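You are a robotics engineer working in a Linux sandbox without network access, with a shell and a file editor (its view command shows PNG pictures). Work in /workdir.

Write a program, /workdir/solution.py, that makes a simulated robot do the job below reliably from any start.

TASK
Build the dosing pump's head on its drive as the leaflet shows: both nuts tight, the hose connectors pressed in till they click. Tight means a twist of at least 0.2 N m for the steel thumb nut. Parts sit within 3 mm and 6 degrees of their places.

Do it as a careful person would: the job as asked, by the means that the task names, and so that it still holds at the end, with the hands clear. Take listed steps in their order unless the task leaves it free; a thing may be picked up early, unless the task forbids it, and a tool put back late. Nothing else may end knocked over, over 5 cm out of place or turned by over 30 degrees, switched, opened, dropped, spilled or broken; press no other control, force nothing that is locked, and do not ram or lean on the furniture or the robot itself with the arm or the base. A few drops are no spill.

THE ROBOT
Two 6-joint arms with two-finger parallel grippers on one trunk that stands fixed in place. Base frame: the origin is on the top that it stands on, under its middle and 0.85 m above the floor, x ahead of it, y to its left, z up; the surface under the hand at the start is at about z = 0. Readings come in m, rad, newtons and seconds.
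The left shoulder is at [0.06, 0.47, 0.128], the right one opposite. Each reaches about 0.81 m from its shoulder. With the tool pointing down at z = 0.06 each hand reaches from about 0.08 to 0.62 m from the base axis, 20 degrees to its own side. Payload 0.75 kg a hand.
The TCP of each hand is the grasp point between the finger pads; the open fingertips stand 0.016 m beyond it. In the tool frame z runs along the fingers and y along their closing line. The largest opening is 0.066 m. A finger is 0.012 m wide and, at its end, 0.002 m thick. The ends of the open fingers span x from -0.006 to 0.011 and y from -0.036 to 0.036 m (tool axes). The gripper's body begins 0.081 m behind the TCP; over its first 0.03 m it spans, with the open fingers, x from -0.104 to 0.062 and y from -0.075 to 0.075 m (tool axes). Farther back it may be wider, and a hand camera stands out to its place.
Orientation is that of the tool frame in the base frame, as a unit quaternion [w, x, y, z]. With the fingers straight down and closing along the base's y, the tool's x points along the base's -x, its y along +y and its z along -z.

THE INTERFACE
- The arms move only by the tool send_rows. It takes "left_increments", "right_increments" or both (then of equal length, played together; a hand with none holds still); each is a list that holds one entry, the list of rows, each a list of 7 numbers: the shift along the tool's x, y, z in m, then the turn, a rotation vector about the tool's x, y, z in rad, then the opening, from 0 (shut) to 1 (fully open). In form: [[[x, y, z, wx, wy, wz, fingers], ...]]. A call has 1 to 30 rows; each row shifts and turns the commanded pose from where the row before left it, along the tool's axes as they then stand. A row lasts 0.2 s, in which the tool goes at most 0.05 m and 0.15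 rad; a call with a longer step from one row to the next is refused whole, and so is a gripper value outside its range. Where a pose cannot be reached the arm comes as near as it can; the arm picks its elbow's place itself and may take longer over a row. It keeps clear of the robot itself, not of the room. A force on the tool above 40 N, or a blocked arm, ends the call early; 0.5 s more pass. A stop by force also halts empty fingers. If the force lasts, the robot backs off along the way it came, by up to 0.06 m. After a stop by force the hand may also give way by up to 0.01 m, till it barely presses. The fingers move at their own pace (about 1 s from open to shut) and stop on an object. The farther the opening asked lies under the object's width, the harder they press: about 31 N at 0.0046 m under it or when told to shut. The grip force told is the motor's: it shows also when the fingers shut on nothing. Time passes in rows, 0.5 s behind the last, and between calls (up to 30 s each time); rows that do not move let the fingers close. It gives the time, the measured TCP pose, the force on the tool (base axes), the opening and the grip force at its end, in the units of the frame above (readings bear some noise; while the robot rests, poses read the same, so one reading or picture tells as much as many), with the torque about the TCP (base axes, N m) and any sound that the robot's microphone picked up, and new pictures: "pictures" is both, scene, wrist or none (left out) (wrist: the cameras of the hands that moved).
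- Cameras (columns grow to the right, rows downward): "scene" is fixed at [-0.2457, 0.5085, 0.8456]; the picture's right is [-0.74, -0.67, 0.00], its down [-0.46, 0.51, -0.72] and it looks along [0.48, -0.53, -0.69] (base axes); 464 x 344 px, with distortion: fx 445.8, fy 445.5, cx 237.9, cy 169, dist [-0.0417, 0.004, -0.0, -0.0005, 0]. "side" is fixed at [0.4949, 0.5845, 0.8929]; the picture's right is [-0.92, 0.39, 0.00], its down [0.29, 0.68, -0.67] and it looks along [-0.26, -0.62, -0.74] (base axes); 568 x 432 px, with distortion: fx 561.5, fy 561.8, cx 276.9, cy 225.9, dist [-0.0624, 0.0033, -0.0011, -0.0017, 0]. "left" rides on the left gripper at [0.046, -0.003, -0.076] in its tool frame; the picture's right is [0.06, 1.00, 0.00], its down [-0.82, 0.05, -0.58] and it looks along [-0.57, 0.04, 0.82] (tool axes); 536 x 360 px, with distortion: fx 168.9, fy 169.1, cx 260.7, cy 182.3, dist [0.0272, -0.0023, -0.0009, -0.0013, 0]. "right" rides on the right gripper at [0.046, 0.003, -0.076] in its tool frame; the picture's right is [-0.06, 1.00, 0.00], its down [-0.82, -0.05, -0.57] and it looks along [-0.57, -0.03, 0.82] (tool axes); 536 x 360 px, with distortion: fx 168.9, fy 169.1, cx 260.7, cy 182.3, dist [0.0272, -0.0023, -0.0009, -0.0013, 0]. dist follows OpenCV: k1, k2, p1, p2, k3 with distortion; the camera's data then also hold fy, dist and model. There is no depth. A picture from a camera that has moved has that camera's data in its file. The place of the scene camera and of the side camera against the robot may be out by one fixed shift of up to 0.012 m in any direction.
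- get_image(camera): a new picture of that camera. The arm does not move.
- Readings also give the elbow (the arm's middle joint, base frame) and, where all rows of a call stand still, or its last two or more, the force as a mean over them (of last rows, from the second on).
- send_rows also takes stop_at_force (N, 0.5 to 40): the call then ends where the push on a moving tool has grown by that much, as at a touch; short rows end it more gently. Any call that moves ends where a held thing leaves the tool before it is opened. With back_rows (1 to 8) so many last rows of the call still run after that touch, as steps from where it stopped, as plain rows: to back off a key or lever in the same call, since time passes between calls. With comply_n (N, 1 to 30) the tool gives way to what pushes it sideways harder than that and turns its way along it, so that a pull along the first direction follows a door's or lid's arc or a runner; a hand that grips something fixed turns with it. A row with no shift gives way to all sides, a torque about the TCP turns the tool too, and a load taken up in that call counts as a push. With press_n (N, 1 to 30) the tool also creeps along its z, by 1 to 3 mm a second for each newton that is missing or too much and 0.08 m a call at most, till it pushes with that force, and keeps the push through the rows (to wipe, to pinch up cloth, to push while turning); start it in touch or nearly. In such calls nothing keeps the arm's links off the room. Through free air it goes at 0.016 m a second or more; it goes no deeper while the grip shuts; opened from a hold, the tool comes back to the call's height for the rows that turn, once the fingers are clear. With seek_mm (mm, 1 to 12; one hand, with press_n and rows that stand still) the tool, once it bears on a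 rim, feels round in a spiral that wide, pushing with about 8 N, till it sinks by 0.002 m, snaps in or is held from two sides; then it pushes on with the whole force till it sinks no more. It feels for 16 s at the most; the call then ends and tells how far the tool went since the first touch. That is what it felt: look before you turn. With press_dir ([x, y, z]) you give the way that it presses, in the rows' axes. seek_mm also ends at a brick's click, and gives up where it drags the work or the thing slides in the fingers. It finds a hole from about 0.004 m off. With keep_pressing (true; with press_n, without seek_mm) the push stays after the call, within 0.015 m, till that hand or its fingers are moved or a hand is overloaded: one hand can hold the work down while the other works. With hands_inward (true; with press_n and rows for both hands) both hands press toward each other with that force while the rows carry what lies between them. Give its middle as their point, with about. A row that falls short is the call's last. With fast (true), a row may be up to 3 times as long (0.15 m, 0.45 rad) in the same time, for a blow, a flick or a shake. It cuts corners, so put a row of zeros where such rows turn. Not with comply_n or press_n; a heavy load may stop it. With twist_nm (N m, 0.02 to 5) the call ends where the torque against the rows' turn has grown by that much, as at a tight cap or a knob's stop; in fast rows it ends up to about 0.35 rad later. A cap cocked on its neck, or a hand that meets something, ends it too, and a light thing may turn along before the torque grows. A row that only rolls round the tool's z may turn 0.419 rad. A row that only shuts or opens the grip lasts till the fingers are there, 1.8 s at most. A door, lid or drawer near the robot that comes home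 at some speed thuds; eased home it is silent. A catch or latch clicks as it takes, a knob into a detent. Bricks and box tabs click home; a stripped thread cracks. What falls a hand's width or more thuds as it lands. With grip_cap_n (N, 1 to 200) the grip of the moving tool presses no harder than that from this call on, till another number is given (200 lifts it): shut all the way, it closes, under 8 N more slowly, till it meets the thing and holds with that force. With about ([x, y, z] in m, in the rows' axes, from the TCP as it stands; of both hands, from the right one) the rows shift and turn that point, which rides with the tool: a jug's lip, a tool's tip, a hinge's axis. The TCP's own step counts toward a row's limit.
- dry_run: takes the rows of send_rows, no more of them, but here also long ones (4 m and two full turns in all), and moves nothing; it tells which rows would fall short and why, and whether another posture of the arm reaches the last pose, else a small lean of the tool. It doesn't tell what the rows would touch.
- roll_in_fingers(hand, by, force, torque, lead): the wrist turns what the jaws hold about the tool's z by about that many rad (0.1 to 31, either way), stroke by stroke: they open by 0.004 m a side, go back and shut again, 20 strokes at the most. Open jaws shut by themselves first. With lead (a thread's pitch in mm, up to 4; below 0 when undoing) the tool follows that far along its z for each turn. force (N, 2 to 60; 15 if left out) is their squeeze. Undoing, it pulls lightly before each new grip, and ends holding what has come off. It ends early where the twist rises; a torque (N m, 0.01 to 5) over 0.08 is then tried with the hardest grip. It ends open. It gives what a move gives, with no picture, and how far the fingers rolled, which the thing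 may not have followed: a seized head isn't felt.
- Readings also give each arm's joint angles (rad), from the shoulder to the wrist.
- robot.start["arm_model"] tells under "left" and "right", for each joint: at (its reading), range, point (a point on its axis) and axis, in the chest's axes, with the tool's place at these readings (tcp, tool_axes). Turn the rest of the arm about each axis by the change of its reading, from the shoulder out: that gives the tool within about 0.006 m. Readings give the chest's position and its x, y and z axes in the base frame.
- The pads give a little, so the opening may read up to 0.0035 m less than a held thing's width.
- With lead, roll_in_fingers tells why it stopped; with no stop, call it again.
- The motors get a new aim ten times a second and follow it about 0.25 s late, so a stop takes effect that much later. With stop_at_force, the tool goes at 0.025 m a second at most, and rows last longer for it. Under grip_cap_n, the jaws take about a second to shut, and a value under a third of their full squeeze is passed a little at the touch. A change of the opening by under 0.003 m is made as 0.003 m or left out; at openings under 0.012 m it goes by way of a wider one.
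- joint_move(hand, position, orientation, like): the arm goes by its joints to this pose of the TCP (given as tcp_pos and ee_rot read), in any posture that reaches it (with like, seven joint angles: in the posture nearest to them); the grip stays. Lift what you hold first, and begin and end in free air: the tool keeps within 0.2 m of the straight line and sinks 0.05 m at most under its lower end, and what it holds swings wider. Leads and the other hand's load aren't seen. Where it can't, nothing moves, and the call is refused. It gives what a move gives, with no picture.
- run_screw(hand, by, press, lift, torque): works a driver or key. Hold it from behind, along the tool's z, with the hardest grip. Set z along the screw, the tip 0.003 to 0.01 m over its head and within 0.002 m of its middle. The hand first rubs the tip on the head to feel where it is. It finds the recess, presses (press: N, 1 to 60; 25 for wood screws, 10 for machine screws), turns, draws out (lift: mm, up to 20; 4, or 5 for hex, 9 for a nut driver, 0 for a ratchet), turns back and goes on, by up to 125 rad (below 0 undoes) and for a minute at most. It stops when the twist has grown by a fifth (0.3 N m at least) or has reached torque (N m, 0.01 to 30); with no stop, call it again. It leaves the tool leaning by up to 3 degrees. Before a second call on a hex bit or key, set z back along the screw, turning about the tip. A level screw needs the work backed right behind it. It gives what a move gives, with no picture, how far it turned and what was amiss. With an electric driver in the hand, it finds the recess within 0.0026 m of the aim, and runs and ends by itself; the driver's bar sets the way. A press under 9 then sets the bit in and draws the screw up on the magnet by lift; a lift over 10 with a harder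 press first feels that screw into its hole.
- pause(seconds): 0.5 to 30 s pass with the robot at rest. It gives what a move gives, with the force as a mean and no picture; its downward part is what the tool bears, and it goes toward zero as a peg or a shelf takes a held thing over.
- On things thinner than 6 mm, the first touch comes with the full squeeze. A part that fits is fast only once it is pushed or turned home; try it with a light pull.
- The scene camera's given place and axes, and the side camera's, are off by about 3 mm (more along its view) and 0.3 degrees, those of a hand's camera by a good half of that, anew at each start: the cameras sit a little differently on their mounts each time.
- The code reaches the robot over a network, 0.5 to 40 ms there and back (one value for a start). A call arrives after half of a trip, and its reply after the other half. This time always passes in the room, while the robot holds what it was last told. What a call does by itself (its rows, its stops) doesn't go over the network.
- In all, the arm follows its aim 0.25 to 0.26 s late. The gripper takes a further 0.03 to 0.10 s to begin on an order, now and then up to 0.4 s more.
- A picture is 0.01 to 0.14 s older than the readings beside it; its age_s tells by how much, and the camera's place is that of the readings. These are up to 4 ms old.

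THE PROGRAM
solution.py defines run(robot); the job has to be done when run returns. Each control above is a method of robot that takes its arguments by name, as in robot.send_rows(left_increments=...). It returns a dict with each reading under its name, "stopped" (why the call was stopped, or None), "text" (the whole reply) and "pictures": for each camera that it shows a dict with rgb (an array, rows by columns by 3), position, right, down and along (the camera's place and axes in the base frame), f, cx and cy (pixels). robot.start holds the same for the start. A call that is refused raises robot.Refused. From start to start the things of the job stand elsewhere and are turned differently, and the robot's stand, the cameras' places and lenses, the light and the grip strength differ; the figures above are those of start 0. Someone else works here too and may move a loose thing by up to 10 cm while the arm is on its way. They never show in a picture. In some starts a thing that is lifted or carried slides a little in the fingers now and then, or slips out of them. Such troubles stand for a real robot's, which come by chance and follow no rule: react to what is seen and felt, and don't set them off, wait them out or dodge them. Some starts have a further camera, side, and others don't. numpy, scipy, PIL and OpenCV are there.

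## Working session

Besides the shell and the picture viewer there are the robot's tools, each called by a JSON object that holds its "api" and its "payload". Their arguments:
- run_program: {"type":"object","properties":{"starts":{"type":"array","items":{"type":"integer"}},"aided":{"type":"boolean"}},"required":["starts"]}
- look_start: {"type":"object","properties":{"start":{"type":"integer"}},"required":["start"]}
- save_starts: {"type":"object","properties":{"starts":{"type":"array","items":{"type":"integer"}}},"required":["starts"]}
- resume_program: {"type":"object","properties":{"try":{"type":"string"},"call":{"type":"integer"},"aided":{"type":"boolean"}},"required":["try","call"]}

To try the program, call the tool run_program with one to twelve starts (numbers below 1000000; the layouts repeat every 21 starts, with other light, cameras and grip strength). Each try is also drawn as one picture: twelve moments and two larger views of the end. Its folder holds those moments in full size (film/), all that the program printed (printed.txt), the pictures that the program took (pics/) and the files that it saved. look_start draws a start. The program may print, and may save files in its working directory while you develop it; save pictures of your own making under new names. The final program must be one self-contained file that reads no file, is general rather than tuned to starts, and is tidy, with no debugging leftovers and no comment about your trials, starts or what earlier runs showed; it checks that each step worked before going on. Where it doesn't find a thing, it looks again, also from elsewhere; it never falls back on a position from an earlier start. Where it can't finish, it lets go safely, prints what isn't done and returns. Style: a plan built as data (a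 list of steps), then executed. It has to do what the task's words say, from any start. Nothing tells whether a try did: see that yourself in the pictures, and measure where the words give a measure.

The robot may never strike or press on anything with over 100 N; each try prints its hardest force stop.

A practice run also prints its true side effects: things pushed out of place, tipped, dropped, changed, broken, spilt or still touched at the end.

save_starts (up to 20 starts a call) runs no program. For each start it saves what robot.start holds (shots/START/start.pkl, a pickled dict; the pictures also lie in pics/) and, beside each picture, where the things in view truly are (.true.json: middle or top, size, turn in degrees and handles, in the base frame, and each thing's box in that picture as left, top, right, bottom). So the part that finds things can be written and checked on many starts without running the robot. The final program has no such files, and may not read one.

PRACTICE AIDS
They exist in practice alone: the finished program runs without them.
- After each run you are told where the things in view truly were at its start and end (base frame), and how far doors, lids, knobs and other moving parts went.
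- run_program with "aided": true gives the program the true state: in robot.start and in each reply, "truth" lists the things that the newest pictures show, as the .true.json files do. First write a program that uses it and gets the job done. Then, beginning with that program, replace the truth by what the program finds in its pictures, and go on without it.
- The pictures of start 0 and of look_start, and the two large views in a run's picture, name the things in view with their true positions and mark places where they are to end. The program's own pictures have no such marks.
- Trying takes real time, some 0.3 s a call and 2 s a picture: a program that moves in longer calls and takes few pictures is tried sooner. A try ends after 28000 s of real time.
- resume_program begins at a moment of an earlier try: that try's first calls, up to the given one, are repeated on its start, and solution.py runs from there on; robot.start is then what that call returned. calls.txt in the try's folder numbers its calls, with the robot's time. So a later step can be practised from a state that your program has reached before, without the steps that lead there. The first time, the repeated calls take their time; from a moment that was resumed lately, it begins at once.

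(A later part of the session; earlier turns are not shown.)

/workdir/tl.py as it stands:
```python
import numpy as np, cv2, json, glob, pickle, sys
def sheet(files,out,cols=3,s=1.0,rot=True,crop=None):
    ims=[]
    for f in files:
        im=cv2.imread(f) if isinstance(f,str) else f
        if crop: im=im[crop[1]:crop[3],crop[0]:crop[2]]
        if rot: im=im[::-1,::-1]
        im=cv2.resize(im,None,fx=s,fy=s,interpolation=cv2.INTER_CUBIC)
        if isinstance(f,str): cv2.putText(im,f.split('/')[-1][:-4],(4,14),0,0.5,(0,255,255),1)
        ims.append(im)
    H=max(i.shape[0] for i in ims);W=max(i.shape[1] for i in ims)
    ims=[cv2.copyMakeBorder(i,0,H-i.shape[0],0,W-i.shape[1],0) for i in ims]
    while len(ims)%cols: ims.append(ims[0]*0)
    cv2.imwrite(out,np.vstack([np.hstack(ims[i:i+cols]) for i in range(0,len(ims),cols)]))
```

```bash
cd /workdir; cat off.py; echo ------; cat t15.py; echo ------; cat t16.py; echo ------; cat t17.py; echo -----; cat t19.py; echo; cat v.sh; cat ed.py; ls runs | tail -30
```

```text
"""offline access to a run: job state + views"""
from dev import *
import dev
def state(run,n):
    class U(pickle.Unpickler):
        def persistent_load(s,p): return getattr(dev,p)
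        def find_class(s,m,nm):
            return getattr(dev,nm) if hasattr(dev,nm) and not m.startswith(('numpy','builtins')) else super().find_class(m,nm)
    job=Job.__new__(Job); job.__dict__.update(U(open(f'/workdir/runs/{run}/state_{n}.pkl','rb')).load())
    job.done=[s for s in PLAN if s.name in job.done]; job.load=None
    return job
def shot_at(L,i):
    while not L[i-1][2].get('pictures'): i-=1
    h=L[i-1][1]['camera']; j=i-1
    while L[j][0]=='get_image': j-=1
    r=L[j][2]; return Shot(h,L[i-1][2]['pictures'][h],np.array(r[h+'_joint angles'])[JOINTS],1000*r[h+'_opening']),L[i-1][2].get('truth')
def things(t): return t['things'] if isinstance(t,dict) else t
def frame(st):
    d=[t for t in things(st['truth']) if t['name']=='pump drive'][0]; yaw=(d['yaw']+90)*DEG
    return inverse(pose(np.r_[d['centre'][:2],0]*1000+5*turn(yaw*Z)[:,0],turn(yaw*Z)))
------
"""t15.py run:idx[,idx..] ... -> v/a.png crops"""
from dev import *
import dev
opt={a.split('=')[0]:eval(a.split('=')[1]) for a in sys.argv[1:] if '=' in a}
crop=opt.get('crop',(170,150,370,330)); s=opt.get('s',2.2); ims=[]
for a in sys.argv[1:]:
    if '=' in a: continue
    run,idx=a.split(':'); st,L=load(run)
    for i in map(int,idx.split(',')):
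        while not L[i-1][2].get('pictures'): i-=1
        im=list(L[i-1][2]['pictures'].values())[0]['rgb'][::-1,::-1,::-1]
        if crop: im=im[crop[1]:crop[3],crop[0]:crop[2]]
        im=cv2.resize(im,None,fx=s,fy=s,interpolation=cv2.INTER_CUBIC); cv2.putText(im,f'{run[-7:]} {i}',(4,14),0,.5,(0,255,255),1); ims.append(im)
sheet(ims,'v/a.png',opt.get('cols',3),1,rot=False)
------
from dev import *
run,a,b=sys.argv[1],int(sys.argv[2]),int(sys.argv[3]); h=sys.argv[4] if len(sys.argv)>4 else 'right'
st,L=load(run)
for i in range(a-1,b):
    n,k,r,_=L[i]
    if n!='send_rows': print(i+1,n); continue
    if h+'_increments' not in k: print(i+1,'other'); continue
    R=np.array(k[h+'_increments'][0]); t=[l for l in r['text'].split('\n') if l and not l.startswith(('left_','right_','chest','clock','pictures','truth'))]
    print(i+1,'%.0f'%r['clock'],len(R),(R[:,:3].sum(0)*1000).round(1),R[:,3:6].sum(0).round(2),'g%.0f'%(R[-1,6]*66),'->',(np.array(r[h+'_tcp_pos'])*1000).round(1),'q5 %.2f'%r[h+'_joint angles'][6],'o%.1f'%(r[h+'_opening']*1000),'F',r[h+'_force'],'T',r[h+'_wrist_torque'],' '.join(t)[:60])
------
from dev import *
run,a,b=sys.argv[1],int(sys.argv[2]),int(sys.argv[3]); names=sys.argv[4:]
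st,L=load(run); last=None
for i in range(a-1,b):
    t=L[i][2].get('truth')
    if not t: continue
    t=t['things'] if isinstance(t,dict) else t
    s=' | '.join('%s %s %s/%s'%(x['name'][-5:],(np.array(x['centre'])*1000).round().astype(int),x['yaw'],x.get('tilt')) for x in t if any(n in x['name'] for n in names) and (x['centre'][2]>.06 or 'low' in names))
    if s!=last: print(i+1,s)
    last=s
-----
from off import *
D=[]
for i,d,T,p in pickle.load(open('v/conn.pkl','rb')):
    v=View.__new__(View); v.__dict__.update(d); D.append((i,v,T,p))
def mk(p):
    s=Shape()
    s.rim((0,0,p['lo']),p['lor'],-Z,'green',None,8)
    s.barrel((0,0),(-16,p['pr']),(-9.5,p['pr']),'green',4)
    s.rim((0,0,p['c0']),p['R'],-Z,'green',None,20)
    s.barrel((0,0),(-7,p['R']),(3,p['R']),'green',7)
    s.rim((0,0,p['c1']),p['R'],Z,'green',None,20)
    s.barrel((0,0),(5,p['n']),(8,p['n']),'green',2)
    s.barrel((0,0),(10,p['b0']),(17,p['b1']),'green',5)
    s.rim((0,0,p['hi']),p['hir'],Z,'green',None,6)
    s.post((0,0),p['pr'],-17.5,-8); s.post((0,0),p['R'],p['c0'],p['c1']); s.post((0,0),2.1,4,17.5); s.post((0,0),2.7,9.5,12.5)
    return s
P=dict(lo=-18,lor=2.6,pr=3.3,c0=-8,R=6.9,c1=4.2,n=2.1,b0=3.1,b1=2.0,hi=18,hir=1.7)
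def ev(P,show=False):
    s=mk(P); t=0; o=[]
    for i,v,T,p in D:
        f=fit_shape(s,pose(p,T[:3,:3]),[v],spread([1.2,1.2,.6],[.04,.04,.08]),(4,2.5,1.5),guess=T)
        m=v.match(s,f.T,(),1.5); r=((m[1]-v.project(apply(f.T,m[0])))*m[2]).sum(1)
        t+=(m[3]/(1+(r/.35)**2)).mean(); o.append('%d:%.2f/%d'%(i,f.score,f.count))
    if show: print(*o)
    return t/len(D)
b=ev(P,True)
for st in (.3,.15,.1):
    for k in P:
        for sg in (1,-1):
            while (e:=ev({**P,k:P[k]+sg*st}))>b+1e-4: b=e; P[k]+=sg*st
print(b,{k:round(v,2) for k,v in P.items()}); ev(P,True)

#!/bin/bash
# v.sh run from to : compact dbg lines between two call numbers
awk -v a=$2 -v b=$3 '{n=substr($1,2)+0; if(n>=a&&n<=b)print}' runs/$1/dbg.txt | grep -v "settle\|survey\|leaflet\|== state\|MISSED" | sed -E 's/np.float64\(([0-9.]+)\)/\1/g; s/\.0([],])/\1/g; s/ +/ /g; s/\[ /[/g; s/; the commanded.*//; s/vis-read \[[^]]*\]//; s/holder ([0-9.]+\/[0-9]+) \[[^]]*\] [-0-9.]+/h\1/' | cut -c1-${4:-200}
class Ed:
    def __init__(s,f): s.f='/workdir/s/'+f if '/' not in f else f; s.t=open(s.f).read()
    def rep(s,a,b):
        assert s.t.count(a)==1,(s.t.count(a),a); s.t=s.t.replace(a,b); open(s.f,'w').write(s.t); return s
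    def between(s,a,b,new):
        i=s.t.index(a); j=s.t.index(b,i+1) if b else len(s.t); s.t=s.t[:i]+new+s.t[j:]; open(s.f,'w').write(s.t); return s
013_start12
013_start4
014_start4
015_start4
016_start4
017_start4
018_start4
019_start4
020_start4
021_start4
022_start4
023_start1
023_start13
023_start8
024_start22
024_start23
024_start24
024_start26
024_start27
024_start31
024_start32
024_start35
024_start36
024_start38
024_start39
024_start41
025_start22
025_start29
025_start34
025_start39
```

```bash
cd /workdir; cat dev.py; timeout 300 python3 t19.py; ./v.sh 025_start22 0 2000 170 | head -230
```

```text
"""dev helpers: loads the solution's modules as one namespace"""
import glob,pickle,json,sys,time,os
import numpy as np, cv2
from tl import sheet
np.set_printoptions(precision=2,suppress=True,linewidth=200)
for _f in sorted(glob.glob('/workdir/s/[0-9]*.py')): exec(compile(open(_f).read(),_f,'exec'))
def dbg(*a): print(*[round(x,2) if isinstance(x,float) else x for x in a])
def overlay(view,items,s=2,crop=None,label=''):
    im=cv2.resize(view.image[:,:,::-1].clip(0,255).astype(np.uint8),None,fx=s,fy=s,interpolation=cv2.INTER_CUBIC)
    for i,(shape,T) in enumerate(items):
        m=view.match(shape,T,[b for j,b in enumerate(items) if j!=i],2)
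        if not m: continue
        P,px,n,w=m; uv=view.project(apply(T,P)); r=((px-uv)*n).sum(1)
        for u,ok in zip((uv+.5)*s-.5,(abs(r)<.8)&(w>.3)): cv2.circle(im,(int(round(u[0])),int(round(u[1]))),int(s>=3),(0,255,0) if ok else (0,0,255),-1)
    if crop is not None:
        u=view.project(np.array(crop[0],float))*s; im=cv2.getRectSubPix(im,(crop[1],crop[2]),(float(u[0]),float(u[1])))
    im=im[::-1,::-1].copy(); cv2.putText(im,label,(4,14),0,.5,(0,255,255),1); return im
def load(run):
    st,L=pickle.load(open(sorted(glob.glob(f'/workdir/runs/{run}*/log.pkl'),key=lambda p:(len(p),p))[0] if not os.path.exists(run) else run,'rb'))
    for l in L:
        for p in l[2].get('pictures',{}).values(): p['rgb']=cv2.imdecode(p['rgb'],1)
    return st,L
def pics(run,idx,crop=(170,130,370,290),s=2.6,cols=3,out='v/a.png'):
    st,L=load(run); ims=[]
    for i in idx:
        while not L[i-1][2].get('pictures'): i-=1
        im=list(L[i-1][2]['pictures'].values())[0]['rgb'][::-1,::-1,::-1]
        if crop: im=im[crop[1]:crop[3],crop[0]:crop[2]]
        im=cv2.resize(im,None,fx=s,fy=s,interpolation=cv2.INTER_CUBIC); cv2.putText(im,str(i),(4,14),0,.5,(0,255,255),1); ims.append(im)
    sheet(ims,out,cols,1,rot=False)
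491:0.87/55 494:0.90/39 498:0.70/38 500:0.71/40 514:0.82/50 516:0.90/37 520:0.85/53 523:0.88/30 526:0.86/29 528:0.46/29 612:0.88/52 616:0.90/30 637:0.51/14 641:0.58/16 703:0.91/36 707:0.93/37 712:0.88/21 716:0.88/21 732:0.90/36
0.6520277868646576 {'lo': -18.15, 'lor': 2.45, 'pr': 3.45, 'c0': -8.3, 'R': 6.8, 'c1': 4.4, 'n': 2.25, 'b0': 3.5, 'b1': 2.0, 'hi': 18.15, 'hir': 1.4}
491:0.88/53 494:0.92/37 498:0.85/36 500:0.85/36 514:0.83/50 516:0.94/40 520:0.85/52 523:0.91/30 526:0.91/31 528:0.42/29 612:0.87/52 616:0.93/32 637:0.60/18 641:0.66/18 703:0.90/40 707:0.91/41 712:0.84/23 716:0.83/22 732:0.90/38
[1 0] station 0.92 [311.3 -69.5 4.5] []
[29 29] drive h0.89/264
[29 29] on seat rotor 0.03/156@75.4 0.03/164@80.4 0.02/174@85.4 0.03/173@90.9 0.04/176@95.9 0.05/178@100.6 0.08/197@105.1 0.10/197@109.8 [-0.1 0. 109.8] 0.09
[29 29] found cassette 0.85@[35, 201, 8]/0
[29 29] found cover 0.84@[-141, 148, 8]/0
[29 29] found rotor 0.91@[67, -121, 13]/0
[29 29] found disc 0.91@[160, -232, 4]/0
[29 29] found connector 0.84@[-59, -357, 7]/90 0.79@[58, -333, 7]/90
[29 29] found roller 0.99@[88, -269, 17]/0 0.90@[140, -108, 9]/0 0.87@[139, 30, 8]/0 0.86@[161, -298, 9]/0
[29 29] found nut 0.88@[-20, -306, 16]/0 0.85@[-143, 64, 16]/0
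[29 29] == route rotor on the shaft [66.8 -121.2 13.1] [('right', 4.2, [0, 0, 75], 0)]
[31 58] refit 0.84 0.83/97 [0.2 0. -0.4] [-0.3 0.1 1.2]
[33 60] refit 0.98 0.77/100 [-0.2 0.2 -0.1] [-0.3 -0.2 0.6]
[33 60] grip miss [-0.3 1.7 -0.1] [-0. -0.2 0.7]  TRUE-est [0.4 0.3 -0.1] tilt 0/0
[35 61] refit 0.98 0.77/99 [0. -0.2 -0.2] [-0.1 -0.1 0.3]
[35 61] grip miss [-0.9 -0.5 -0.3] [-0.2 -0.1 0.3]  TRUE-est [0.4 0.5 0.1] tilt 0/1
[36 62] gripped 54.5 33.0
[38 64] load 0.92 fit 0.72/88 [0.2 0. -0.1] [-0.3 0.5 0.8] slid 0.75 [0.2 -0.1 0.3] -1 at [65.1 -121.9 40.1] TRUE-est [1.1 1. -0.5] tilt 1/2
[40 67] load 0.89 h0.97/53 fit 0.70/89 [-0.1 0.1 0.2] [-0.3 1. 0.4] slid 0.70 [-0.2 0. 0.4] 1 at [-3.9 1.3 123.5] TRUE-est [0.8 -0.5 0.1] tilt 0/1
[42 68] load 0.82 h0.85/54 fit 0.68/89 [0. 0. 0.2] [0. 1.5 0.3] slid 0.68 [0. 0. 0.2] 2 at [0.1 0.1 117.1] TRUE-est [0.9 -0. -0.5] tilt 1/1
[44 70] load 0.89 h1.00/41 fit 0.71/89 [0.1 0.1 0.2] [-0. 2. 0.8] slid 0.72 [0.1 0.2 0.1] 2 at [-0. 1.2 110.7] TRUE-est [0.1 -1. -0.1] tilt 1/0
[44 70] tap (0, 0) sunk 2.67 off [-0. 1.2] [0.6, -0.3, 10.3]
[46 71] load 0.89 h0.75/52 fit 0.70/89 [0.1 0.1 0.2] [-0. 2. 0.5] slid 0.71 [0.1 0.2 0.2] 3 at [-0.1 1.2 118.9] TRUE-est [0.1 -1.1 -0.3] tilt 1/0
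[48 72] load 0.9 h1.00/36 fit 0.70/89 [0.1 0.1 0.3] [0. 2. 0.6] slid 0.70 [-0.1 0.1 0.5] 2 at [-1. 0.5 116.6] TRUE-est [0.1 -1.3 -0. ] tilt 1/0
[50 73] load 0.89 h1.00/36 fit 0.71/89 [0.1 0.2 0.2] [0.2 1.9 0.3] slid 0.71 [0.1 0.2 0.1] 3 at [0.7 -0.1 118.9] TRUE-est [0.4 -0.6 -0.3] tilt 1/0
[52 75] load 0.89 h1.00/41 fit 0.70/90 [0.1 0. 0.2] [-0.3 2. 1. ] slid 0.72 [0. -0. 1.] 0 at [-0.3 0.4 106.7] TRUE-est [0.2 -1.2 -0.1] tilt 1/1
[52 75] tap (0, 0) sunk 6.7 off [-0.3 0.4] [1.2, 1.7, 3.5]
[54 77] load 0.73 h0.76/50 fit 0.69/62 [0. -0. 0.3] [-0.3 2. 1. ] slid 0.70 [-0. -0. 0.3] 2 at [-0.9 0. 76.8] TRUE-est [-0.1 -0.9 -0.2] tilt 1/0
[58 80] on seat rotor 0.71/91@75.3 0.58/92@80.6 0.59/92@85.2 0.51/92@89.1 0.21/92@95.4 0.11/93@100.6 0.08/95@105.3 0.15/109@110.8 [-0.6 0.1 75.3] 0.1
[58 80] rotor h0.68/90 -0.69
[58 80] ** done: rotor on the shaft
[58 80] == route roller 1 on its pin [139.4 29.6 8.3] [('right', 3.5, [20, -0, 88], 7)]
[60 85] refit 0.86 0.85/56 [-0.3 -0.6 -0. ] [-0.1 -0. -0. ]
[62 86] refit 0.83 0.71/50 [0.7 0.5 0.2] [0. -0. 0.]
[62 86] grip miss [1.8 -1.1 0.3] [-0. 0.1 -0.2]  TRUE-est [-0.7 -0.4 0.5] tilt 0/0
[64 88] refit 0.0 0.71/56 [-1.1 -0.1 -0.2] [-0. -0.1 0. ]
[64 88] grip miss [-0.8 0.3 2.1] [0.2 -0.4 -0.2]  TRUE-est [0.4 -0.3 0.7] tilt 0/0
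[66 88] refit 0.83 0.65/51 [1. 0.5 0.3] [-0. -0. 0.]
[66 88] grip miss [2.4 0.2 0.6] [-0.1 -0. -0. ]  TRUE-est [-0.5 -0.8 0.3] tilt 0/0
[68 90] refit 0.88 0.70/56 [-0.5 -0.8 -0.3] [0.1 -0.1 0. ]
[68 90] grip miss [0.2 0.1 -1.5] [0.1 -0.2 -0. ]  TRUE-est [-0. -0. 0.7] tilt 0/0
[69 91] gripped 14.4 33.4
[71 92] load 0.83 fit 0.70/34 [-0.2 -0.1 -0. ] [-0.3 -0.2 0.1] slid 0.70 [-0.2 -0.2 -0.2] -1 at [140.2 29.8 38. ] TRUE-est [-1.1 0.2 0. ] tilt 1/0
[73 95] load 0.9 h0.87/73 fit 0.74/34 [-0.2 -0.1 0. ] [0.1 0.2 -0. ] slid 0.74 [-0.3 -0. 0.3] 0 at [21.3 -0.7 121.8] TRUE-est [-1.3 0.5 0.2] tilt 1/1
[75 96] load 0.9 h0.85/64 fit 0.74/34 [-0.1 -0.1 -0. ] [-0.1 0.3 0. ] slid 0.74 [-0.1 -0.2 -0. ] 0 at [19.1 0.5 118.2] TRUE-est [-1.1 0.3 0.8] tilt 0/1
[77 97] load 0.89 h0.85/68 fit 0.75/34 [-0.2 -0.1 -0. ] [0. 0.2 -0. ] slid 0.75 [-0.3 -0.1 0.2] 0 at [20.4 -1.2 119.4] TRUE-est [-1.4 0. 0.6] tilt 1/0
[79 98] load 0.88 h0.82/67 fit 0.70/34 [-0.1 -0.1 -0. ] [0. 0.4 -0. ] slid 0.70 [-0.2 -0.1 0.2] 1 at [19.9 1.1 118.6] TRUE-est [-2. 0.7 0.4] tilt 0/0
[81 100] load 0.83 h0.74/59 fit 0.80/32 [-0.1 -0.1 -0. ] [-0.3 0.3 0.1] slid 0.84 [0.6 -0.1 -1.1] -3 at [21.1 -0.4 106.2] TRUE-est [-2.1 0.2 0.8] tilt 1/0
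[81 100] tap (0, 0) sunk 7.33 off [0.6 -0.1] [0.4, 0.5, 3.4]
[83 101] load 0.84 h0.73/56 fit 0.79/30 [-0.1 -0.1 -0.1] [-0.2 0.3 0. ] slid 0.87 [1. -0.1 -2.2] -3 at [21.2 -0.6 102. ] TRUE-est [-1.2 0.5 0. ] tilt 1/0
[87 104] on seat roller 0.85/32@87.8 0.77/39@89.9 0.40/52@97.6 0.31/56@104.5 0.16/56@107.8 0.07/56@113.6 [20.5 -0.3 87.8] 0.14
[87 104] rotor h0.82/108 -0.77
[87 104] ** done: roller 1 on its pin
[87 104] == route roller 2 on its pin [88. -269.3 16.7] [('right', 3, [0, 20, 88], 0)]
[89 108] refit 1.0 0.96/45 [-0.1 0.1 -0. ] [-0. -0. 0.]
[91 110] refit 1.0 0.77/46 [0.2 0.1 -0. ] [-0.1 0. -0. ]
[91 110] grip miss [-1.4 2.9 -1.2] [0. 0.5 -0.1]  TRUE-est [1.3 0.3 0.4] tilt 0/0
[93 111] refit 1.0 0.80/43 [0.1 -0.1 -0.1] [0. 0.1 -0. ]
[93 111] grip miss [0.9 -2.8 0.5] [-0.1 0. -0.1]  TRUE-est [1.2 0.4 0.5] tilt 0/0
[95 112] refit 1.0 0.76/46 [-0.2 0. -0.1] [0. 0.1 -0. ]
[95 112] grip miss [-0. 0.6 -0.3] [0.1 0.1 -0. ]  TRUE-est [1.3 0.3 0.6] tilt 0/0
[96 113] gripped 14.6 32.8
[98 114] load 0.85 fit 0.78/33 [-0.7 -0.1 0. ] [-0.3 -0.4 -0. ] slid 0.78 [-1.2 -0.1 0.8] 0 at [89.1 -269.8 44.9] TRUE-est [1.4 -0.1 0.1] tilt 0/0
[100 118] load 0.79 h0.76/104 fit 0.73/33 [-0.8 -0.2 -0.1] [-0.3 -0.1 -0. ] slid 0.73 [-1.3 -0.2 0.8] 0 at [0.8 24.1 127.4] TRUE-est [-0.6 -0.9 -0.4] tilt 1/1
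[102 119] load 0.79 h0.69/108 fit 0.76/33 [-0.7 -0.1 0. ] [-0.4 -0.4 -0. ] slid 0.76 [-1.2 -0.1 0.8] 0 at [0.9 19.7 117. ] TRUE-est [-1.6 -0.5 -0. ] tilt 0/0
[104 120] load 0.79 h0.68/110 fit 0.76/33 [-0.8 -0.1 -0. ] [-0.3 -0.1 -0. ] slid 0.76 [-1.2 -0.1 0.9] 0 at [0.9 20.1 118.7] TRUE-est [-1.5 -0.9 0.3] tilt 1/0
[106 122] load 0.67 h0.60/107 fit 0.79/31 [-0.5 -0.1 0. ] [-0. -0.9 0. ] slid 0.80 [-0.7 0. 0.3] -2 at [-1. 19.5 105.7] TRUE-est [-0.7 0.7 0.3] tilt 1/1
[106 122] tap (0, 0) sunk 7.77 off [-1.2 -1. ] [-0.3, 0.6, 2.4]
[108 123] load 0.64 h0.62/109 fit 0.82/33 [-0.6 -0. -0. ] [-0.2 -1.4 -0. ] slid 0.80 [-0.5 0. -0.1] -3 at [-0.3 21.2 102.6] TRUE-est [-1.5 -0. 0.4] tilt 1/1
[112 126] on seat roller 0.44/30@88.3 0.43/36@93.3 0.38/52@97.5 0.33/53@103.3 0.26/53@108.0 0.28/53@114.3 [0.2 20.4 88.3] 0.06
[112 126] ** setback: the roller does not sit in its place
[142 159] drive h0.81/377
[142 159] on seat roller 0.62/45@87.5 0.39/65@93.2 0.25/82@98.1 0.32/76@104.2 0.15/76@109.2 0.13/73@113.7 [-0.1 20.5 87.5] 0.11
[142 159] found cassette 0.88@[35, 200, 8]/0
[142 159] found cover 0.82@[-141, 147, 8]/0
[142 159] found disc 0.92@[160, -233, 4]/0
[142 159] found connector 0.87@[-59, -357, 7]/90 0.84@[58, -333, 7]/90
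[142 159] found roller 0.93@[139, -108, 9]/0 0.89@[161, -298, 8]/0
[142 159] found nut 0.89@[-143, 64, 16]/0 0.86@[-20, -307, 16]/0
[142 159] == route roller 3 on its pin [139.4 -108.4 8.6] [('right', 3.1, [-20, 0, 88], 0)]
[144 190] refit 1.0 0.92/54 [0.7 -0.1 -0.1] [0. -0.1 -0. ]
[146 192] refit 1.0 0.76/55 [-0.1 0.2 -0.1] [0.2 -0.4 0. ]
[146 192] grip miss [-0.7 0.5 1. ] [0.2 -0.5 0.2]  TRUE-est [-0.2 1.4 0.6] tilt 0/1
[147 193] gripped 14.6 32.8
[149 194] load 1.0 fit 0.74/32 [-0.5 0.1 -0.1] [0. -1.4 -0. ] slid 0.74 [-0.4 0.1 -0.3] -2 at [141.2 -109.2 36. ] TRUE-est [-0.3 1.2 -0. ] tilt 0/1
[151 198] load 0.67 h0.50/81 fit 0.78/33 [-0.7 0. -0.1] [-0.2 0.3 -0. ] slid 0.78 [-1. 0. 0.5] 1 at [-23.2 2.2 128.7] TRUE-est [0.1 0.2 -0.7] tilt 1/1
[153 199] load 0.69 h0.51/76 fit 0.79/33 [-0.5 0. -0.1] [-0.1 -1.3 -0. ] slid 0.78 [-1.3 0.1 1.2] 1 at [-20. -0.1 118.8] TRUE-est [0. 0.5 -0.8] tilt 0/2
[155 200] load 0.67 h0.46/79 fit 0.83/33 [-0.6 0.1 -0.1] [0.1 -0.4 -0. ] slid 0.82 [-1.2 0.1 1. ] 1 at [-19.3 -0.1 117.2] TRUE-est [0.3 0.6 -0.2] tilt 2/1
[157 202] load 0.65 h0.50/75 fit 0.83/33 [-0.6 0. -0.1] [-0.1 -0.2 -0. ] slid 0.82 [-1.2 0.1 1. ] 1 at [-21.2 -0.3 116.5] TRUE-est [0.1 0.7 -0.5] tilt 1/0
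[159 203] load 0.74 h0.55/66 fit 0.82/33 [-0.5 0. -0.1] [-0.1 -1.4 -0. ] slid 0.83 [-1. 0.1 0.6] 0 at [-20.7 -1. 107.3] TRUE-est [0.7 0.5 -0.3] tilt 1/1
[159 203] tap (0, 0) sunk 6.21 off [-0.2 -1.3] [0.8, 1.7, 3.2]
[161 204] load 0.73 h0.61/68 fit 0.80/33 [-0.5 0.1 -0.2] [-0.1 -1.3 -0. ] slid 0.80 [0.2 0.1 -1.4] -3 at [-20.3 -0.1 103.5] TRUE-est [0.3 0.6 -0.5] tilt 2/0
[165 208] on seat roller 0.87/30@88.8 0.88/38@90.6 0.57/52@97.2 0.35/52@103.1 0.36/52@108.7 0.29/53@114.8 [-20.5 0.5 90.6] 0.24
[165 208] ** setback: the roller does not sit in its place
[195 240] drive h0.84/372
[195 240] on seat roller 0.96/58@88.4 0.97/81@89.0 0.53/86@96.2 0.49/114@104.8 0.46/114@107.3 0.38/114@113.4 [-20.4 0.5 89. ] 0.33
[195 240] found cassette 0.84@[35, 200, 8]/0
[195 240] found cover 0.86@[-141, 147, 8]/0
[195 240] found disc 0.91@[160, -233, 4]/0
[195 240] found connector 0.82@[58, -333, 7]/90 0.78@[-59, -357, 7]/90
[195 240] found roller 0.81@[161, -298, 9]/0
[195 240] found nut 0.90@[-143, 64, 16]/0 0.86@[-20, -306, 16]/0
[195 240] == route roller 4 on its pin [160.9 -298.1 8.5] [('right', 3, [-0, -20, 88], 0)]
[197 274] refit 1.0 0.85/53 [0.4 -0.3 -0.1] [0.1 -0.1 0. ]
[199 275] refit 0.89 0.74/54 [0. 0.8 0.1] [0.1 -0.1 0. ]
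[199 275] grip miss [-0.9 -1.6 0.1] [0.1 0.2 0.1]  TRUE-est [1.1 1.2 0.5] tilt 0/0
[201 276] refit 1.0 0.73/55 [-0.1 -0.1 -0.1] [0. 0. 0.]
[201 276] grip miss [0.4 0.4 0.5] [-0. -0.3 0.1]  TRUE-est [1.2 1.3 0.7] tilt 0/0
[202 277] gripped 14.6 33.3
[204 279] load 1.0 fit 0.69/32 [0. 0. 0.1] [-0.2 0.1 0. ] slid 0.68 [-0.3 0.1 0.7] 0 at [161.4 -297.8 36.7] TRUE-est [1.1 1.5 0.3] tilt 0/0
[206 283] load 0.78 h0.67/81 fit 0.69/32 [0. -0. -0.1] [-0.3 0.8 0. ] slid 0.71 [-0.4 -0.1 1.1] 1 at [-3.1 -18.6 127.5] TRUE-est [0.7 0.7 -0.5] tilt 0/1
[208 284] load 0.72 h0.56/75 fit 0.71/32 [-0.1 -0. 0. ] [-0.4 0.6 0. ] slid 0.74 [-0.7 -0. 1.5] 1 at [-0.5 -20.5 116.4] TRUE-est [0.2 0.7 -0.4] tilt 1/0
[210 286] load 0.75 h0.58/67 fit 0.79/32 [-0.1 -0. 0.1] [-0.4 0.3 0. ] slid 0.79 [-0.6 0.1 1.2] 1 at [-0.7 -20.8 106.9] TRUE-est [0.4 0.9 0.1] tilt 0/0
[210 286] tap (0, 0) sunk 6.6 off [-0.4 -0.3] [2.2, 0.8, 3.5]
[212 287] load 0.72 h0.53/58 fit 0.79/32 [0. -0. 0.1] [-0.4 0.6 0. ] slid 0.78 [-0.4 0.1 0.9] 1 at [-0.3 -21.1 102.9] TRUE-est [-1. 0.3 0.1] tilt 0/0
[216 290] on seat roller 0.89/34@88.0 0.90/44@89.6 0.41/45@97.1 0.39/54@104.2 0.29/54@107.4 0.33/54@112.9 [-0.9 -21. 89.6] 0.28
[216 290] rotor h0.76/164 -1.42
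[216 290] ** done: roller 4 on its pin
[216 290] == route disc on the pins [159.9 -232.6 4.4] [('right', 2.9, [0, 0, 101], 0)]
[218 297] refit 1.0 0.95/104 [-0.1 0.5 -0.2] [0.1 0. -0.1]
[220 299] refit 1.0 0.94/106 [-0. 0.4 -0.1] [0.1 -0.3 0.2]
[220 299] grip miss [0.3 0.2 1.1] [0.1 -0.6 -0. ]  TRUE-est [1.4 0.4 0.9] tilt 0/0
[221 300] gripped 54.7 33.0
[223 302] load 1.0 fit 0.84/97 [-0.1 -0.1 -0.2] [-0.3 -0. 0. ] slid 0.84 [-0.1 -0. -0.2] 0 at [159.5 -232.4 32.9] TRUE-est [0.6 1. 0.1] tilt 0/0
[225 306] load 0.82 h0.59/24 fit 0.77/99 [-0.1 -0. -0.2] [-0.2 0.5 -0.1] slid 0.78 [0.1 -0. -0.7] 1 at [-2.3 3.2 127.3] TRUE-est [0.2 -0.1 -0.3] tilt 1/1
[227 307] load 0.8 h0.77/48 fit 0.78/99 [-0.1 -0. -0.1] [-0.2 0.2 -0.2] slid 0.78 [-0.1 -0. -0.2] 0 at [2.6 -1.8 115.8] TRUE-est [-0.5 0. 0.2] tilt 1/0
[229 308] load 0.81 h0.72/35 fit 0.76/99 [-0.2 -0.1 -0.1] [-0.3 0.4 0.2] slid 0.76 [-0.1 -0.1 -0.3] 1 at [0.6 -0.4 115.6] TRUE-est [-0.6 -0.4 0.4] tilt 1/0
[231 310] load 0.8 h0.67/31 fit 0.73/99 [-0.1 -0. -0.2] [-0.1 0.5 0.2] slid 0.74 [0. 0. -0.3] 1 at [-0.4 -0.1 108.4] TRUE-est [0.4 0.2 -0.4] tilt 1/0
[231 310] tap (0, 0) sunk 5.05 off [-0.4 -0.1] [2.2, 2.5, 4.1]
[233 311] load 0.78 h0.71/33 fit 0.72/83 [-0.1 -0.1 -0.1] [-0.2 0.4 0.1] slid 0.73 [-0. -0. 0.] 0 at [-0.3 -0.1 103.6] TRUE-est [0.3 0.2 0.4] tilt 1/0
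[235 312] load 0.8 h0.53/19 fit 0.78/81 [-0. -0. 0.] [0. -0.3 -0.2] slid 0.78 [-0. 0. 0.3] -1 at [-0.5 -0.6 101.4] TRUE-est [-0.5 0.7 0.6] tilt 0/0
[239 315] on seat disc 0.85/86@100.8 0.86/86@101.3 0.21/102@110.8 [-0.4 -0.4 101.3] 0.22
[239 315] rotor h0.79/117 -1.55
[239 315] ** done: disc on the pins
[239 315] == route cassette on the studs [35.1 200.2 7.8] [('left', 5.3, [0, 0, 70], 35)]
[242 323] refit 0.77 0.82/168 [0.2 0.6 -0.5] [0.1 -0.2 0.2]
[244 324] refit 0.78 0.73/95 [-0.2 -0.6 0.5] [-0.2 0.1 -0.1]
[244 324] grip miss [-1.5 1.6 -1.7] [-0.1 0.1 0. ]  TRUE-est [-1.1 -0.2 0.7] tilt 0/0
[246 325] refit 0.69 0.70/112 [-0.1 -0.2 -0.1] [0.1 0.1 -0.3]
[246 325] grip miss [0.1 -0.8 1.3] [0. -0.1 -0.4]  TRUE-est [-1.1 0. 0.8] tilt 0/0
[247 326] gripped 11.5 32.9
[249 328] load 0.77 fit 0.69/107 [0.3 -0. -0.1] [-0.2 0.2 -0. ] slid 0.69 [0.3 0. -0.1] 0 at [34.5 203.1 33.6] TRUE-est [-1.8 -0.6 -0.2] tilt 1/1
[251 331] load 0.99 h0.00/0 fit 0.79/106 [0.4 0. 0.2] [-0.2 0. 0.1] slid 0.79 [0.5 -0. 0.1] 0 at [-2.9 -1.1 146.6] TRUE-est [-0.5 -1.5 0. ] tilt 1/1
[253 332] load 0.8 h0.56/16 fit 0.74/107 [0.3 -0.1 0.1] [0. -0.2 0.1] slid 0.74 [0.4 -0.1 -0. ] 0 at [3.1 -0.4 126.5] TRUE-est [-0.2 -0.6 -0. ] tilt 0/0
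[255 333] load 0.8 h0.49/17 fit 0.75/107 [0.4 -0.1 -0.1] [0. -0.2 0. ] slid 0.74 [0.4 -0.1 -0.2] 0 at [0.8 1.8 127. ] TRUE-est [-0.1 -0.6 -0.5] tilt 1/1
[257 334] load 0.87 h0.66/12 fit 0.72/107 [0.4 -0.1 -0.1] [-0. -0.2 -0. ] slid 0.73 [0.5 -0.1 -0.2] 0 at [-3.2 0.4 127.3] TRUE-est [0.2 -0.4 -0.8] tilt 1/0
[259 336] load 0.78 h0.46/14 fit 0.67/105 [0.2 -0.9 -0.8] [1.1 -0. 0. ] slid 0.67 [0.3 -1. -0.8] 0 at [-0.9 -1.6 126. ] TRUE-est [0.3 0.1 0.4] tilt 1/1
[259 336] tap (0, 0) sunk 0.02 off [-0.9 -1.6] [5.8, -6.5, 9.1]
[261 337] load 0.89 h0.00/0 fit 0.76/106 [0.7 -0.4 -0.3] [0.6 0.2 0.3] slid 0.75 [0.8 -0.5 -0.3] 0 at [0.2 -0.8 134.9] TRUE-est [0.6 -0.4 -0.5] tilt 0/1
[263 339] load 0.81 h0.48/15 fit 0.75/107 [0.6 -0.3 -0.1] [0.5 0.1 0.4] slid 0.74 [0.9 -0.4 -0.5] 0 at [0.2 -1.1 126.6] TRUE-est [-0.2 -0.1 -0.1] tilt 0/0
[265 340] load 0.78 h0.00/0 fit 0.79/107 [0.6 -0.3 -0.2] [0.5 0.1 0.4] slid 0.79 [0.9 -0.3 -0.5] 0 at [-0. 0.7 131.4] TRUE-est [0.2 -0.8 -0.9] tilt 1/0
[267 342] load 0.74 h0.62/16 fit 0.77/107 [0.6 -0.3 -0.2] [0.5 0.1 0.4] slid 0.76 [1. -0.3 -0.7] 0 at [-0. -0.1 122.2] TRUE-est [0. -0.2 -0.7] tilt 0/0
[267 342] tap (0, 0) sunk 3.84 off [-0. -0.1] [0.5, -0.9, 1.3]
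[269 344] load 0.77 h0.98/20 fit 0.84/94 [0.9 -0.4 -0.5] [0.4 0.4 0.4] slid 0.84 [0.9 -0.4 -0.5] 0 at [-0.4 -0.1 70.8] TRUE-est [-0.6 -0.1 0.7] tilt 0/0
[273 347] on seat cassette 0.92/108@70.2 0.15/110@73.9 0.18/111@79.5 0.11/115@84.7 0.14/125@89.1 0.18/123@95.7 0.18/119@100.1 0.18/118@105.1 0.16/111@110.6 0.23/106@114.3
[273 347] ** done: cassette on the studs
[273 347] == route cover on the studs [-141.2 147.3 8.2] [('right', 3, [0, 0, 109], 12)]
[276 357] refit 0.84 0.80/75 [-0.4 -1. 0.2] [0.3 -0. -0.1]
[278 359] refit 0.66 0.76/72 [0.5 0.3 0.1] [0. -0.1 -0.2]
[278 359] grip miss [-1.4 0.4 -0.4] [0.1 0. 0.3]  TRUE-est [-1. -0.2 -0.3] tilt 0/0
[279 360] gripped 17.5 33.4
[281 361] load 0.74 fit 0.66/66 [-0.5 -0. -0.8] [0.3 -0.1 -0.1] slid 0.67 [-0.5 0.1 -1.1] 0 at [-140.9 145.9 36.3] TRUE-est [-0.3 0.5 -0.1] tilt 0/0
[283 367] load 0.79 h0.94/62 fit 0.73/66 [-0.4 -0.1 -0.6] [0.4 -0.5 -0.2] slid 0.76 [-0.5 -0. -1.1] -1 at [3.8 -0.3 137.1] TRUE-est [-0.7 0.6 0.1] tilt 0/1
[285 368] load 0.79 h0.91/67 fit 0.78/66 [-0.5 -0. -0.6] [0.6 -0.3 -0.3] slid 0.79 [-0.5 0.1 -0.8] 0 at [-1.3 0.8 128.8] TRUE-est [-0.8 -0.8 0.4] tilt 1/0
[287 369] load 0.8 h0.91/67 fit 0.80/66 [-0.5 0. -0.5] [0.7 0.1 -0.2] slid 0.79 [-0.5 0. -1.2] -1 at [-0.4 -0.1 128.9] TRUE-est [-0.6 -0.8 0.3] tilt 1/0
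[289 370] load 0.76 h0.85/72 fit 0.83/54 [-0.5 -0. -0.7] [0.4 -0.4 -0.3] slid 0.83 [-0.5 0.1 -0.9] 0 at [0.3 -0.6 120.4] TRUE-est [-0.2 -0.1 0.8] tilt 1/1
[289 370] tap (0, 0) sunk 5.58 off [0.3 -0.6] [2.3, 4.5, 3.8]
[291 372] load 0.74 h0.79/82 fit 0.86/54 [-0.5 -0.1 -0.6] [0.4 -0.4 -0.3] slid 0.85 [-0.5 0.1 -0.9] 0 at [0.1 0.3 112. ] TRUE-est [-1. -0. 0.2] tilt 1/0
[293 373] load 0.82 h0.85/82 fit 0.88/46 [-0.5 -0. -0.7] [0.3 -0.3 -0.3] slid 0.88 [-0.5 0.1 -0.9] 0 at [0.6 0.4 108.6] TRUE-est [-0.6 -0.2 0.6] tilt 0/0
[297 376] on seat cover 0.89/76@109.9 0.90/79@110.4 0.39/77@119.2 0.43/88@124.8 [0.1 -0.3 110.4] 0.54
[297 376] ** done: cover on the studs
[297 376] == route nut 1 on its stud [-143.2 63.9 16.2] [('right', 4.1, [0, -49, 129], 7)]
[299 381] refit 0.67 0.84/51 [0.1 -0. -0.1] [-0. 0. -0.]
[301 382] refit 1.0 0.78/53 [-0.2 -0.2 -0.1] [0. 0.1 0. ]
[301 382] grip miss [-0.8 -0.4 -0.7] [-0.1 0.1 -0.1]  TRUE-est [0. -0.4 0.1] tilt 0/0
[302 384] gripped 24.5 33.0
[304 385] load 0.8 fit 0.77/37 [-0.2 0. -0. ] [0. 0.4 0. ] slid 0.76 [-0.2 0. -0. ] 1 at [-142.1 63.5 43.5] TRUE-est [-0.2 -0.2 0.5] tilt 1/0
[306 389] load 0.78 h0.74/154 fit 0.75/37 [-0.3 0. -0. ] [-0.2 0.4 -0. ] slid 0.77 [-0.4 0.1 0.2] -1 at [2.1 -47.9 144.4] TRUE-est [-0.4 0.1 -0.4] tilt 0/0
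[308 390] load 0.75 h0.69/147 fit 0.73/37 [-0.2 0. -0. ] [-0.1 0.3 -0. ] slid 0.73 [-0.3 0. 0.1] 0 at [-0.1 -48.6 138.9] TRUE-est [-0.2 -0.2 -0.9] tilt 0/0
[310 392] load 0.66 h0.60/155 fit 0.76/37 [-0.4 0. -0.1] [-0.1 0.1 -0. ] slid 0.77 [-0.4 0.1 -0.1] 0 at [0.4 -48.8 130.1] TRUE-est [-0.6 -0.1 -1.1] tilt 0/1
[310 392] tap (0, 0) sunk 3.93 off [0.4 0.2] [-1.5, 0.2, 7.7]
[312 393] load 0.66 h0.61/154 fit 0.78/37 [-0.4 0. -0.1] [-0.1 0.1 -0. ] slid 0.79 [-0.6 -0. 0.3] 0 at [-0.1 -48.8 130.3] TRUE-est [-0.2 -0. -1.3] tilt 0/0
[316 397] on seat nut 0.92/52@130.0 0.88/52@131.5 [0.3 -48.6 130. ] 0.03
[316 397] ** done: nut 1 on its stud
[320 404] centre 0.76 h0.72/195 [-0.8 -0.6 1. ]
[322 409] stroke 0 2.85 24.7 [0.06, -0.17, 0.05] [-2.7, -4.3, 5.5] 
[328 416] centre 0.75 h0.73/196 [0. 1.4 -0. ]
[330 421] stroke 1 2.84 24.5 [0.18, -0.05, 0.02] [-1, -1.9, -5.4] 
[336 428] centre 0.75 h0.76/187 [-1.3 -1.1 -1.7]
[338 430] centre 0.77 h0.75/200 [-0.3 1.5 0.5]
[340 434] stroke 2 2.84 25.0 [0.36, -0.09, -0.03] [-1.5, -1.7, -4.6] 
[346 442] centre 0.72 h0.71/194 [-0.2 0.8 -0.9]
[348 447] stroke 3 2.85 24.7 [-0.13, 0.28, 0.07] [3.4, 2.1, 4.9] 
[354 454] centre 0.69 h0.67/192 [-0.7 2.4 -0.7]
[356 455] centre 0.7 h0.68/192 [-0.8 -0.7 -0.5]
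[358 460] stroke 4 2.84 24.7 [-0.06, 0.12, 0.03] [4.4, 7, -0.4] 
[364 467] centre 0.65 h0.66/200 [-1.6 0.2 0.1]
[366 472] stroke 5 2.85 24.2 [0.09, 0.01, 0.07] [-0.6, -3.4, 0.4] 
[372 479] centre 0.69 h0.64/184 [1.7 -0.9 0.2]
[374 480] centre 0.68 h0.63/196 [-0.6 -0.4 0.1]
[376 485] !! stopped in row 13 (right hand): the torque grew by the amount asked
[376 485] stroke 6 1.5 24.5 [-0.21, 0.01, -0.28] [-0.4, -0.2, -0.1] stopped in row 13 (right hand): the torque grew by the amount asked
[381 491] wring 0.0 0.25 0.3 0.29 0.39 0.35 1.58 0.08
[385 495] on seat nut 0.84/55@123.4 [0.1 -49. 123.4] 0.13
[385 495] ** done: nut 1 tight
[385 495] == route nut 2 on its stud [-20. -306.5 16.1] [('right', 2.5, [0, 49, 129], 0)]
[387 498] refit 0.74 0.89/55 [0.3 0.2 0. ] [0. 0. 0.]
[389 500] refit 0.69 0.85/57 [-0.1 0.1 0.1] [-0. 0.1 0. ]
[389 500] grip miss [-0.8 -1.4 -1.8] [-0.3 0.4 -0.7]  TRUE-est [2.4 2.6 -0.2] tilt 0/0
[391 501] refit 0.68 0.82/56 [-0. -0.2 -0. ] [0. 0. 0.]
[391 501] grip miss [-0.5 1. -0.1] [-0.1 -0. 0.2]  TRUE-est [2.4 2.8 -0.2] tilt 0/0
[392 502] gripped 25.0 33.0
[394 503] load 0.73 fit 0.77/40 [-0.7 -0.1 -0.2] [0.1 -0.1 -0. ] slid 0.78 [-0.4 -0.2 -0.7] 0 at [-18.6 -306.7 45.5] TRUE-est [2.3 2.1 -0.5] tilt 0/1
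[396 507] load 0.75 h0.75/188 fit 0.65/40 [-0.7 0. -0.1] [0. 0. -0.] slid 0.65 [-1. 0. 0.2] 1 at [-6.6 53.4 157.3] TRUE-est [0.7 0.6 -0.3] tilt 1/1
[398 508] load 0.72 h0.65/162 fit 0.75/41 [-0.7 -0.1 -0.2] [0.1 -0.2 0. ] slid 0.77 [-0.8 -0.1 -0.2] -1 at [2. 49.5 134.6] TRUE-est [0.3 0.8 -0.6] tilt 1/0
[400 510] load 0.71 h0.67/164 fit 0.77/40 [-0.7 -0.1 -0.2] [0. -0.5 -0. ] slid 0.79 [-0.9 -0.1 -0.2] -1 at [-0.2 48.2 133. ] TRUE-est [0.4 1. 0. ] tilt 1/0
[402 511] load 0.71 h0.64/161 fit 0.81/40 [-0.7 -0.1 -0.3] [0.1 -0.8 0. ] slid 0.84 [-1. -0.1 0. ] -2 at [-0. 48.8 129.7] TRUE-est [0.3 0.4 -0.7] tilt 0/1
[402 511] tap (0, 0) sunk 4.29 off [-0. -0.2] [-1.8, -3.8, 5.7]
[404 512] load 0.69 h0.66/162 fit 0.80/40 [-0.6 -0.1 -0.3] [0.1 -1. 0. ] slid 0.80 [-1. -0.1 0. ] -3 at [-0. 48.8 129.5] TRUE-est [0.3 0.4 -0.5] tilt 0/0
[408 515] on seat nut 0.87/55@129.8 0.87/55@131.1 [0.1 48.7 129.8] 0.07
[408 515] ** done: nut 2 on its stud
[412 523] centre 0.71 h0.77/211 [-0.1 -0.2 -1.7]
[414 524] centre 0.72 h0.76/211 [0.2 0.1 0.6]
[416 529] stroke 0 2.85 24.7 [-0.02, 0.15, 0.05] [0.7, 0.7, -4.2] 
[422 537] centre 0.69 h0.73/204 [0.2 -2.5 -1.7]
[424 538] centre 0.69 h0.75/214 [-0.9 0.9 0. ]
[426 543] stroke 1 2.85 24.2 [-0.19, 0.29, 0.04] [1.2, 0.8, 5.5] 
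[432 550] centre 0.66 h0.72/209 [-0.2 -0.2 0.1]
[434 555] stroke 2 2.84 24.2 [-0.08, 0.25, 0.05] [7.6, 14.8, 1] 
[440 562] centre 0.64 h0.65/210 [-0.8 0.2 -0.8]
```

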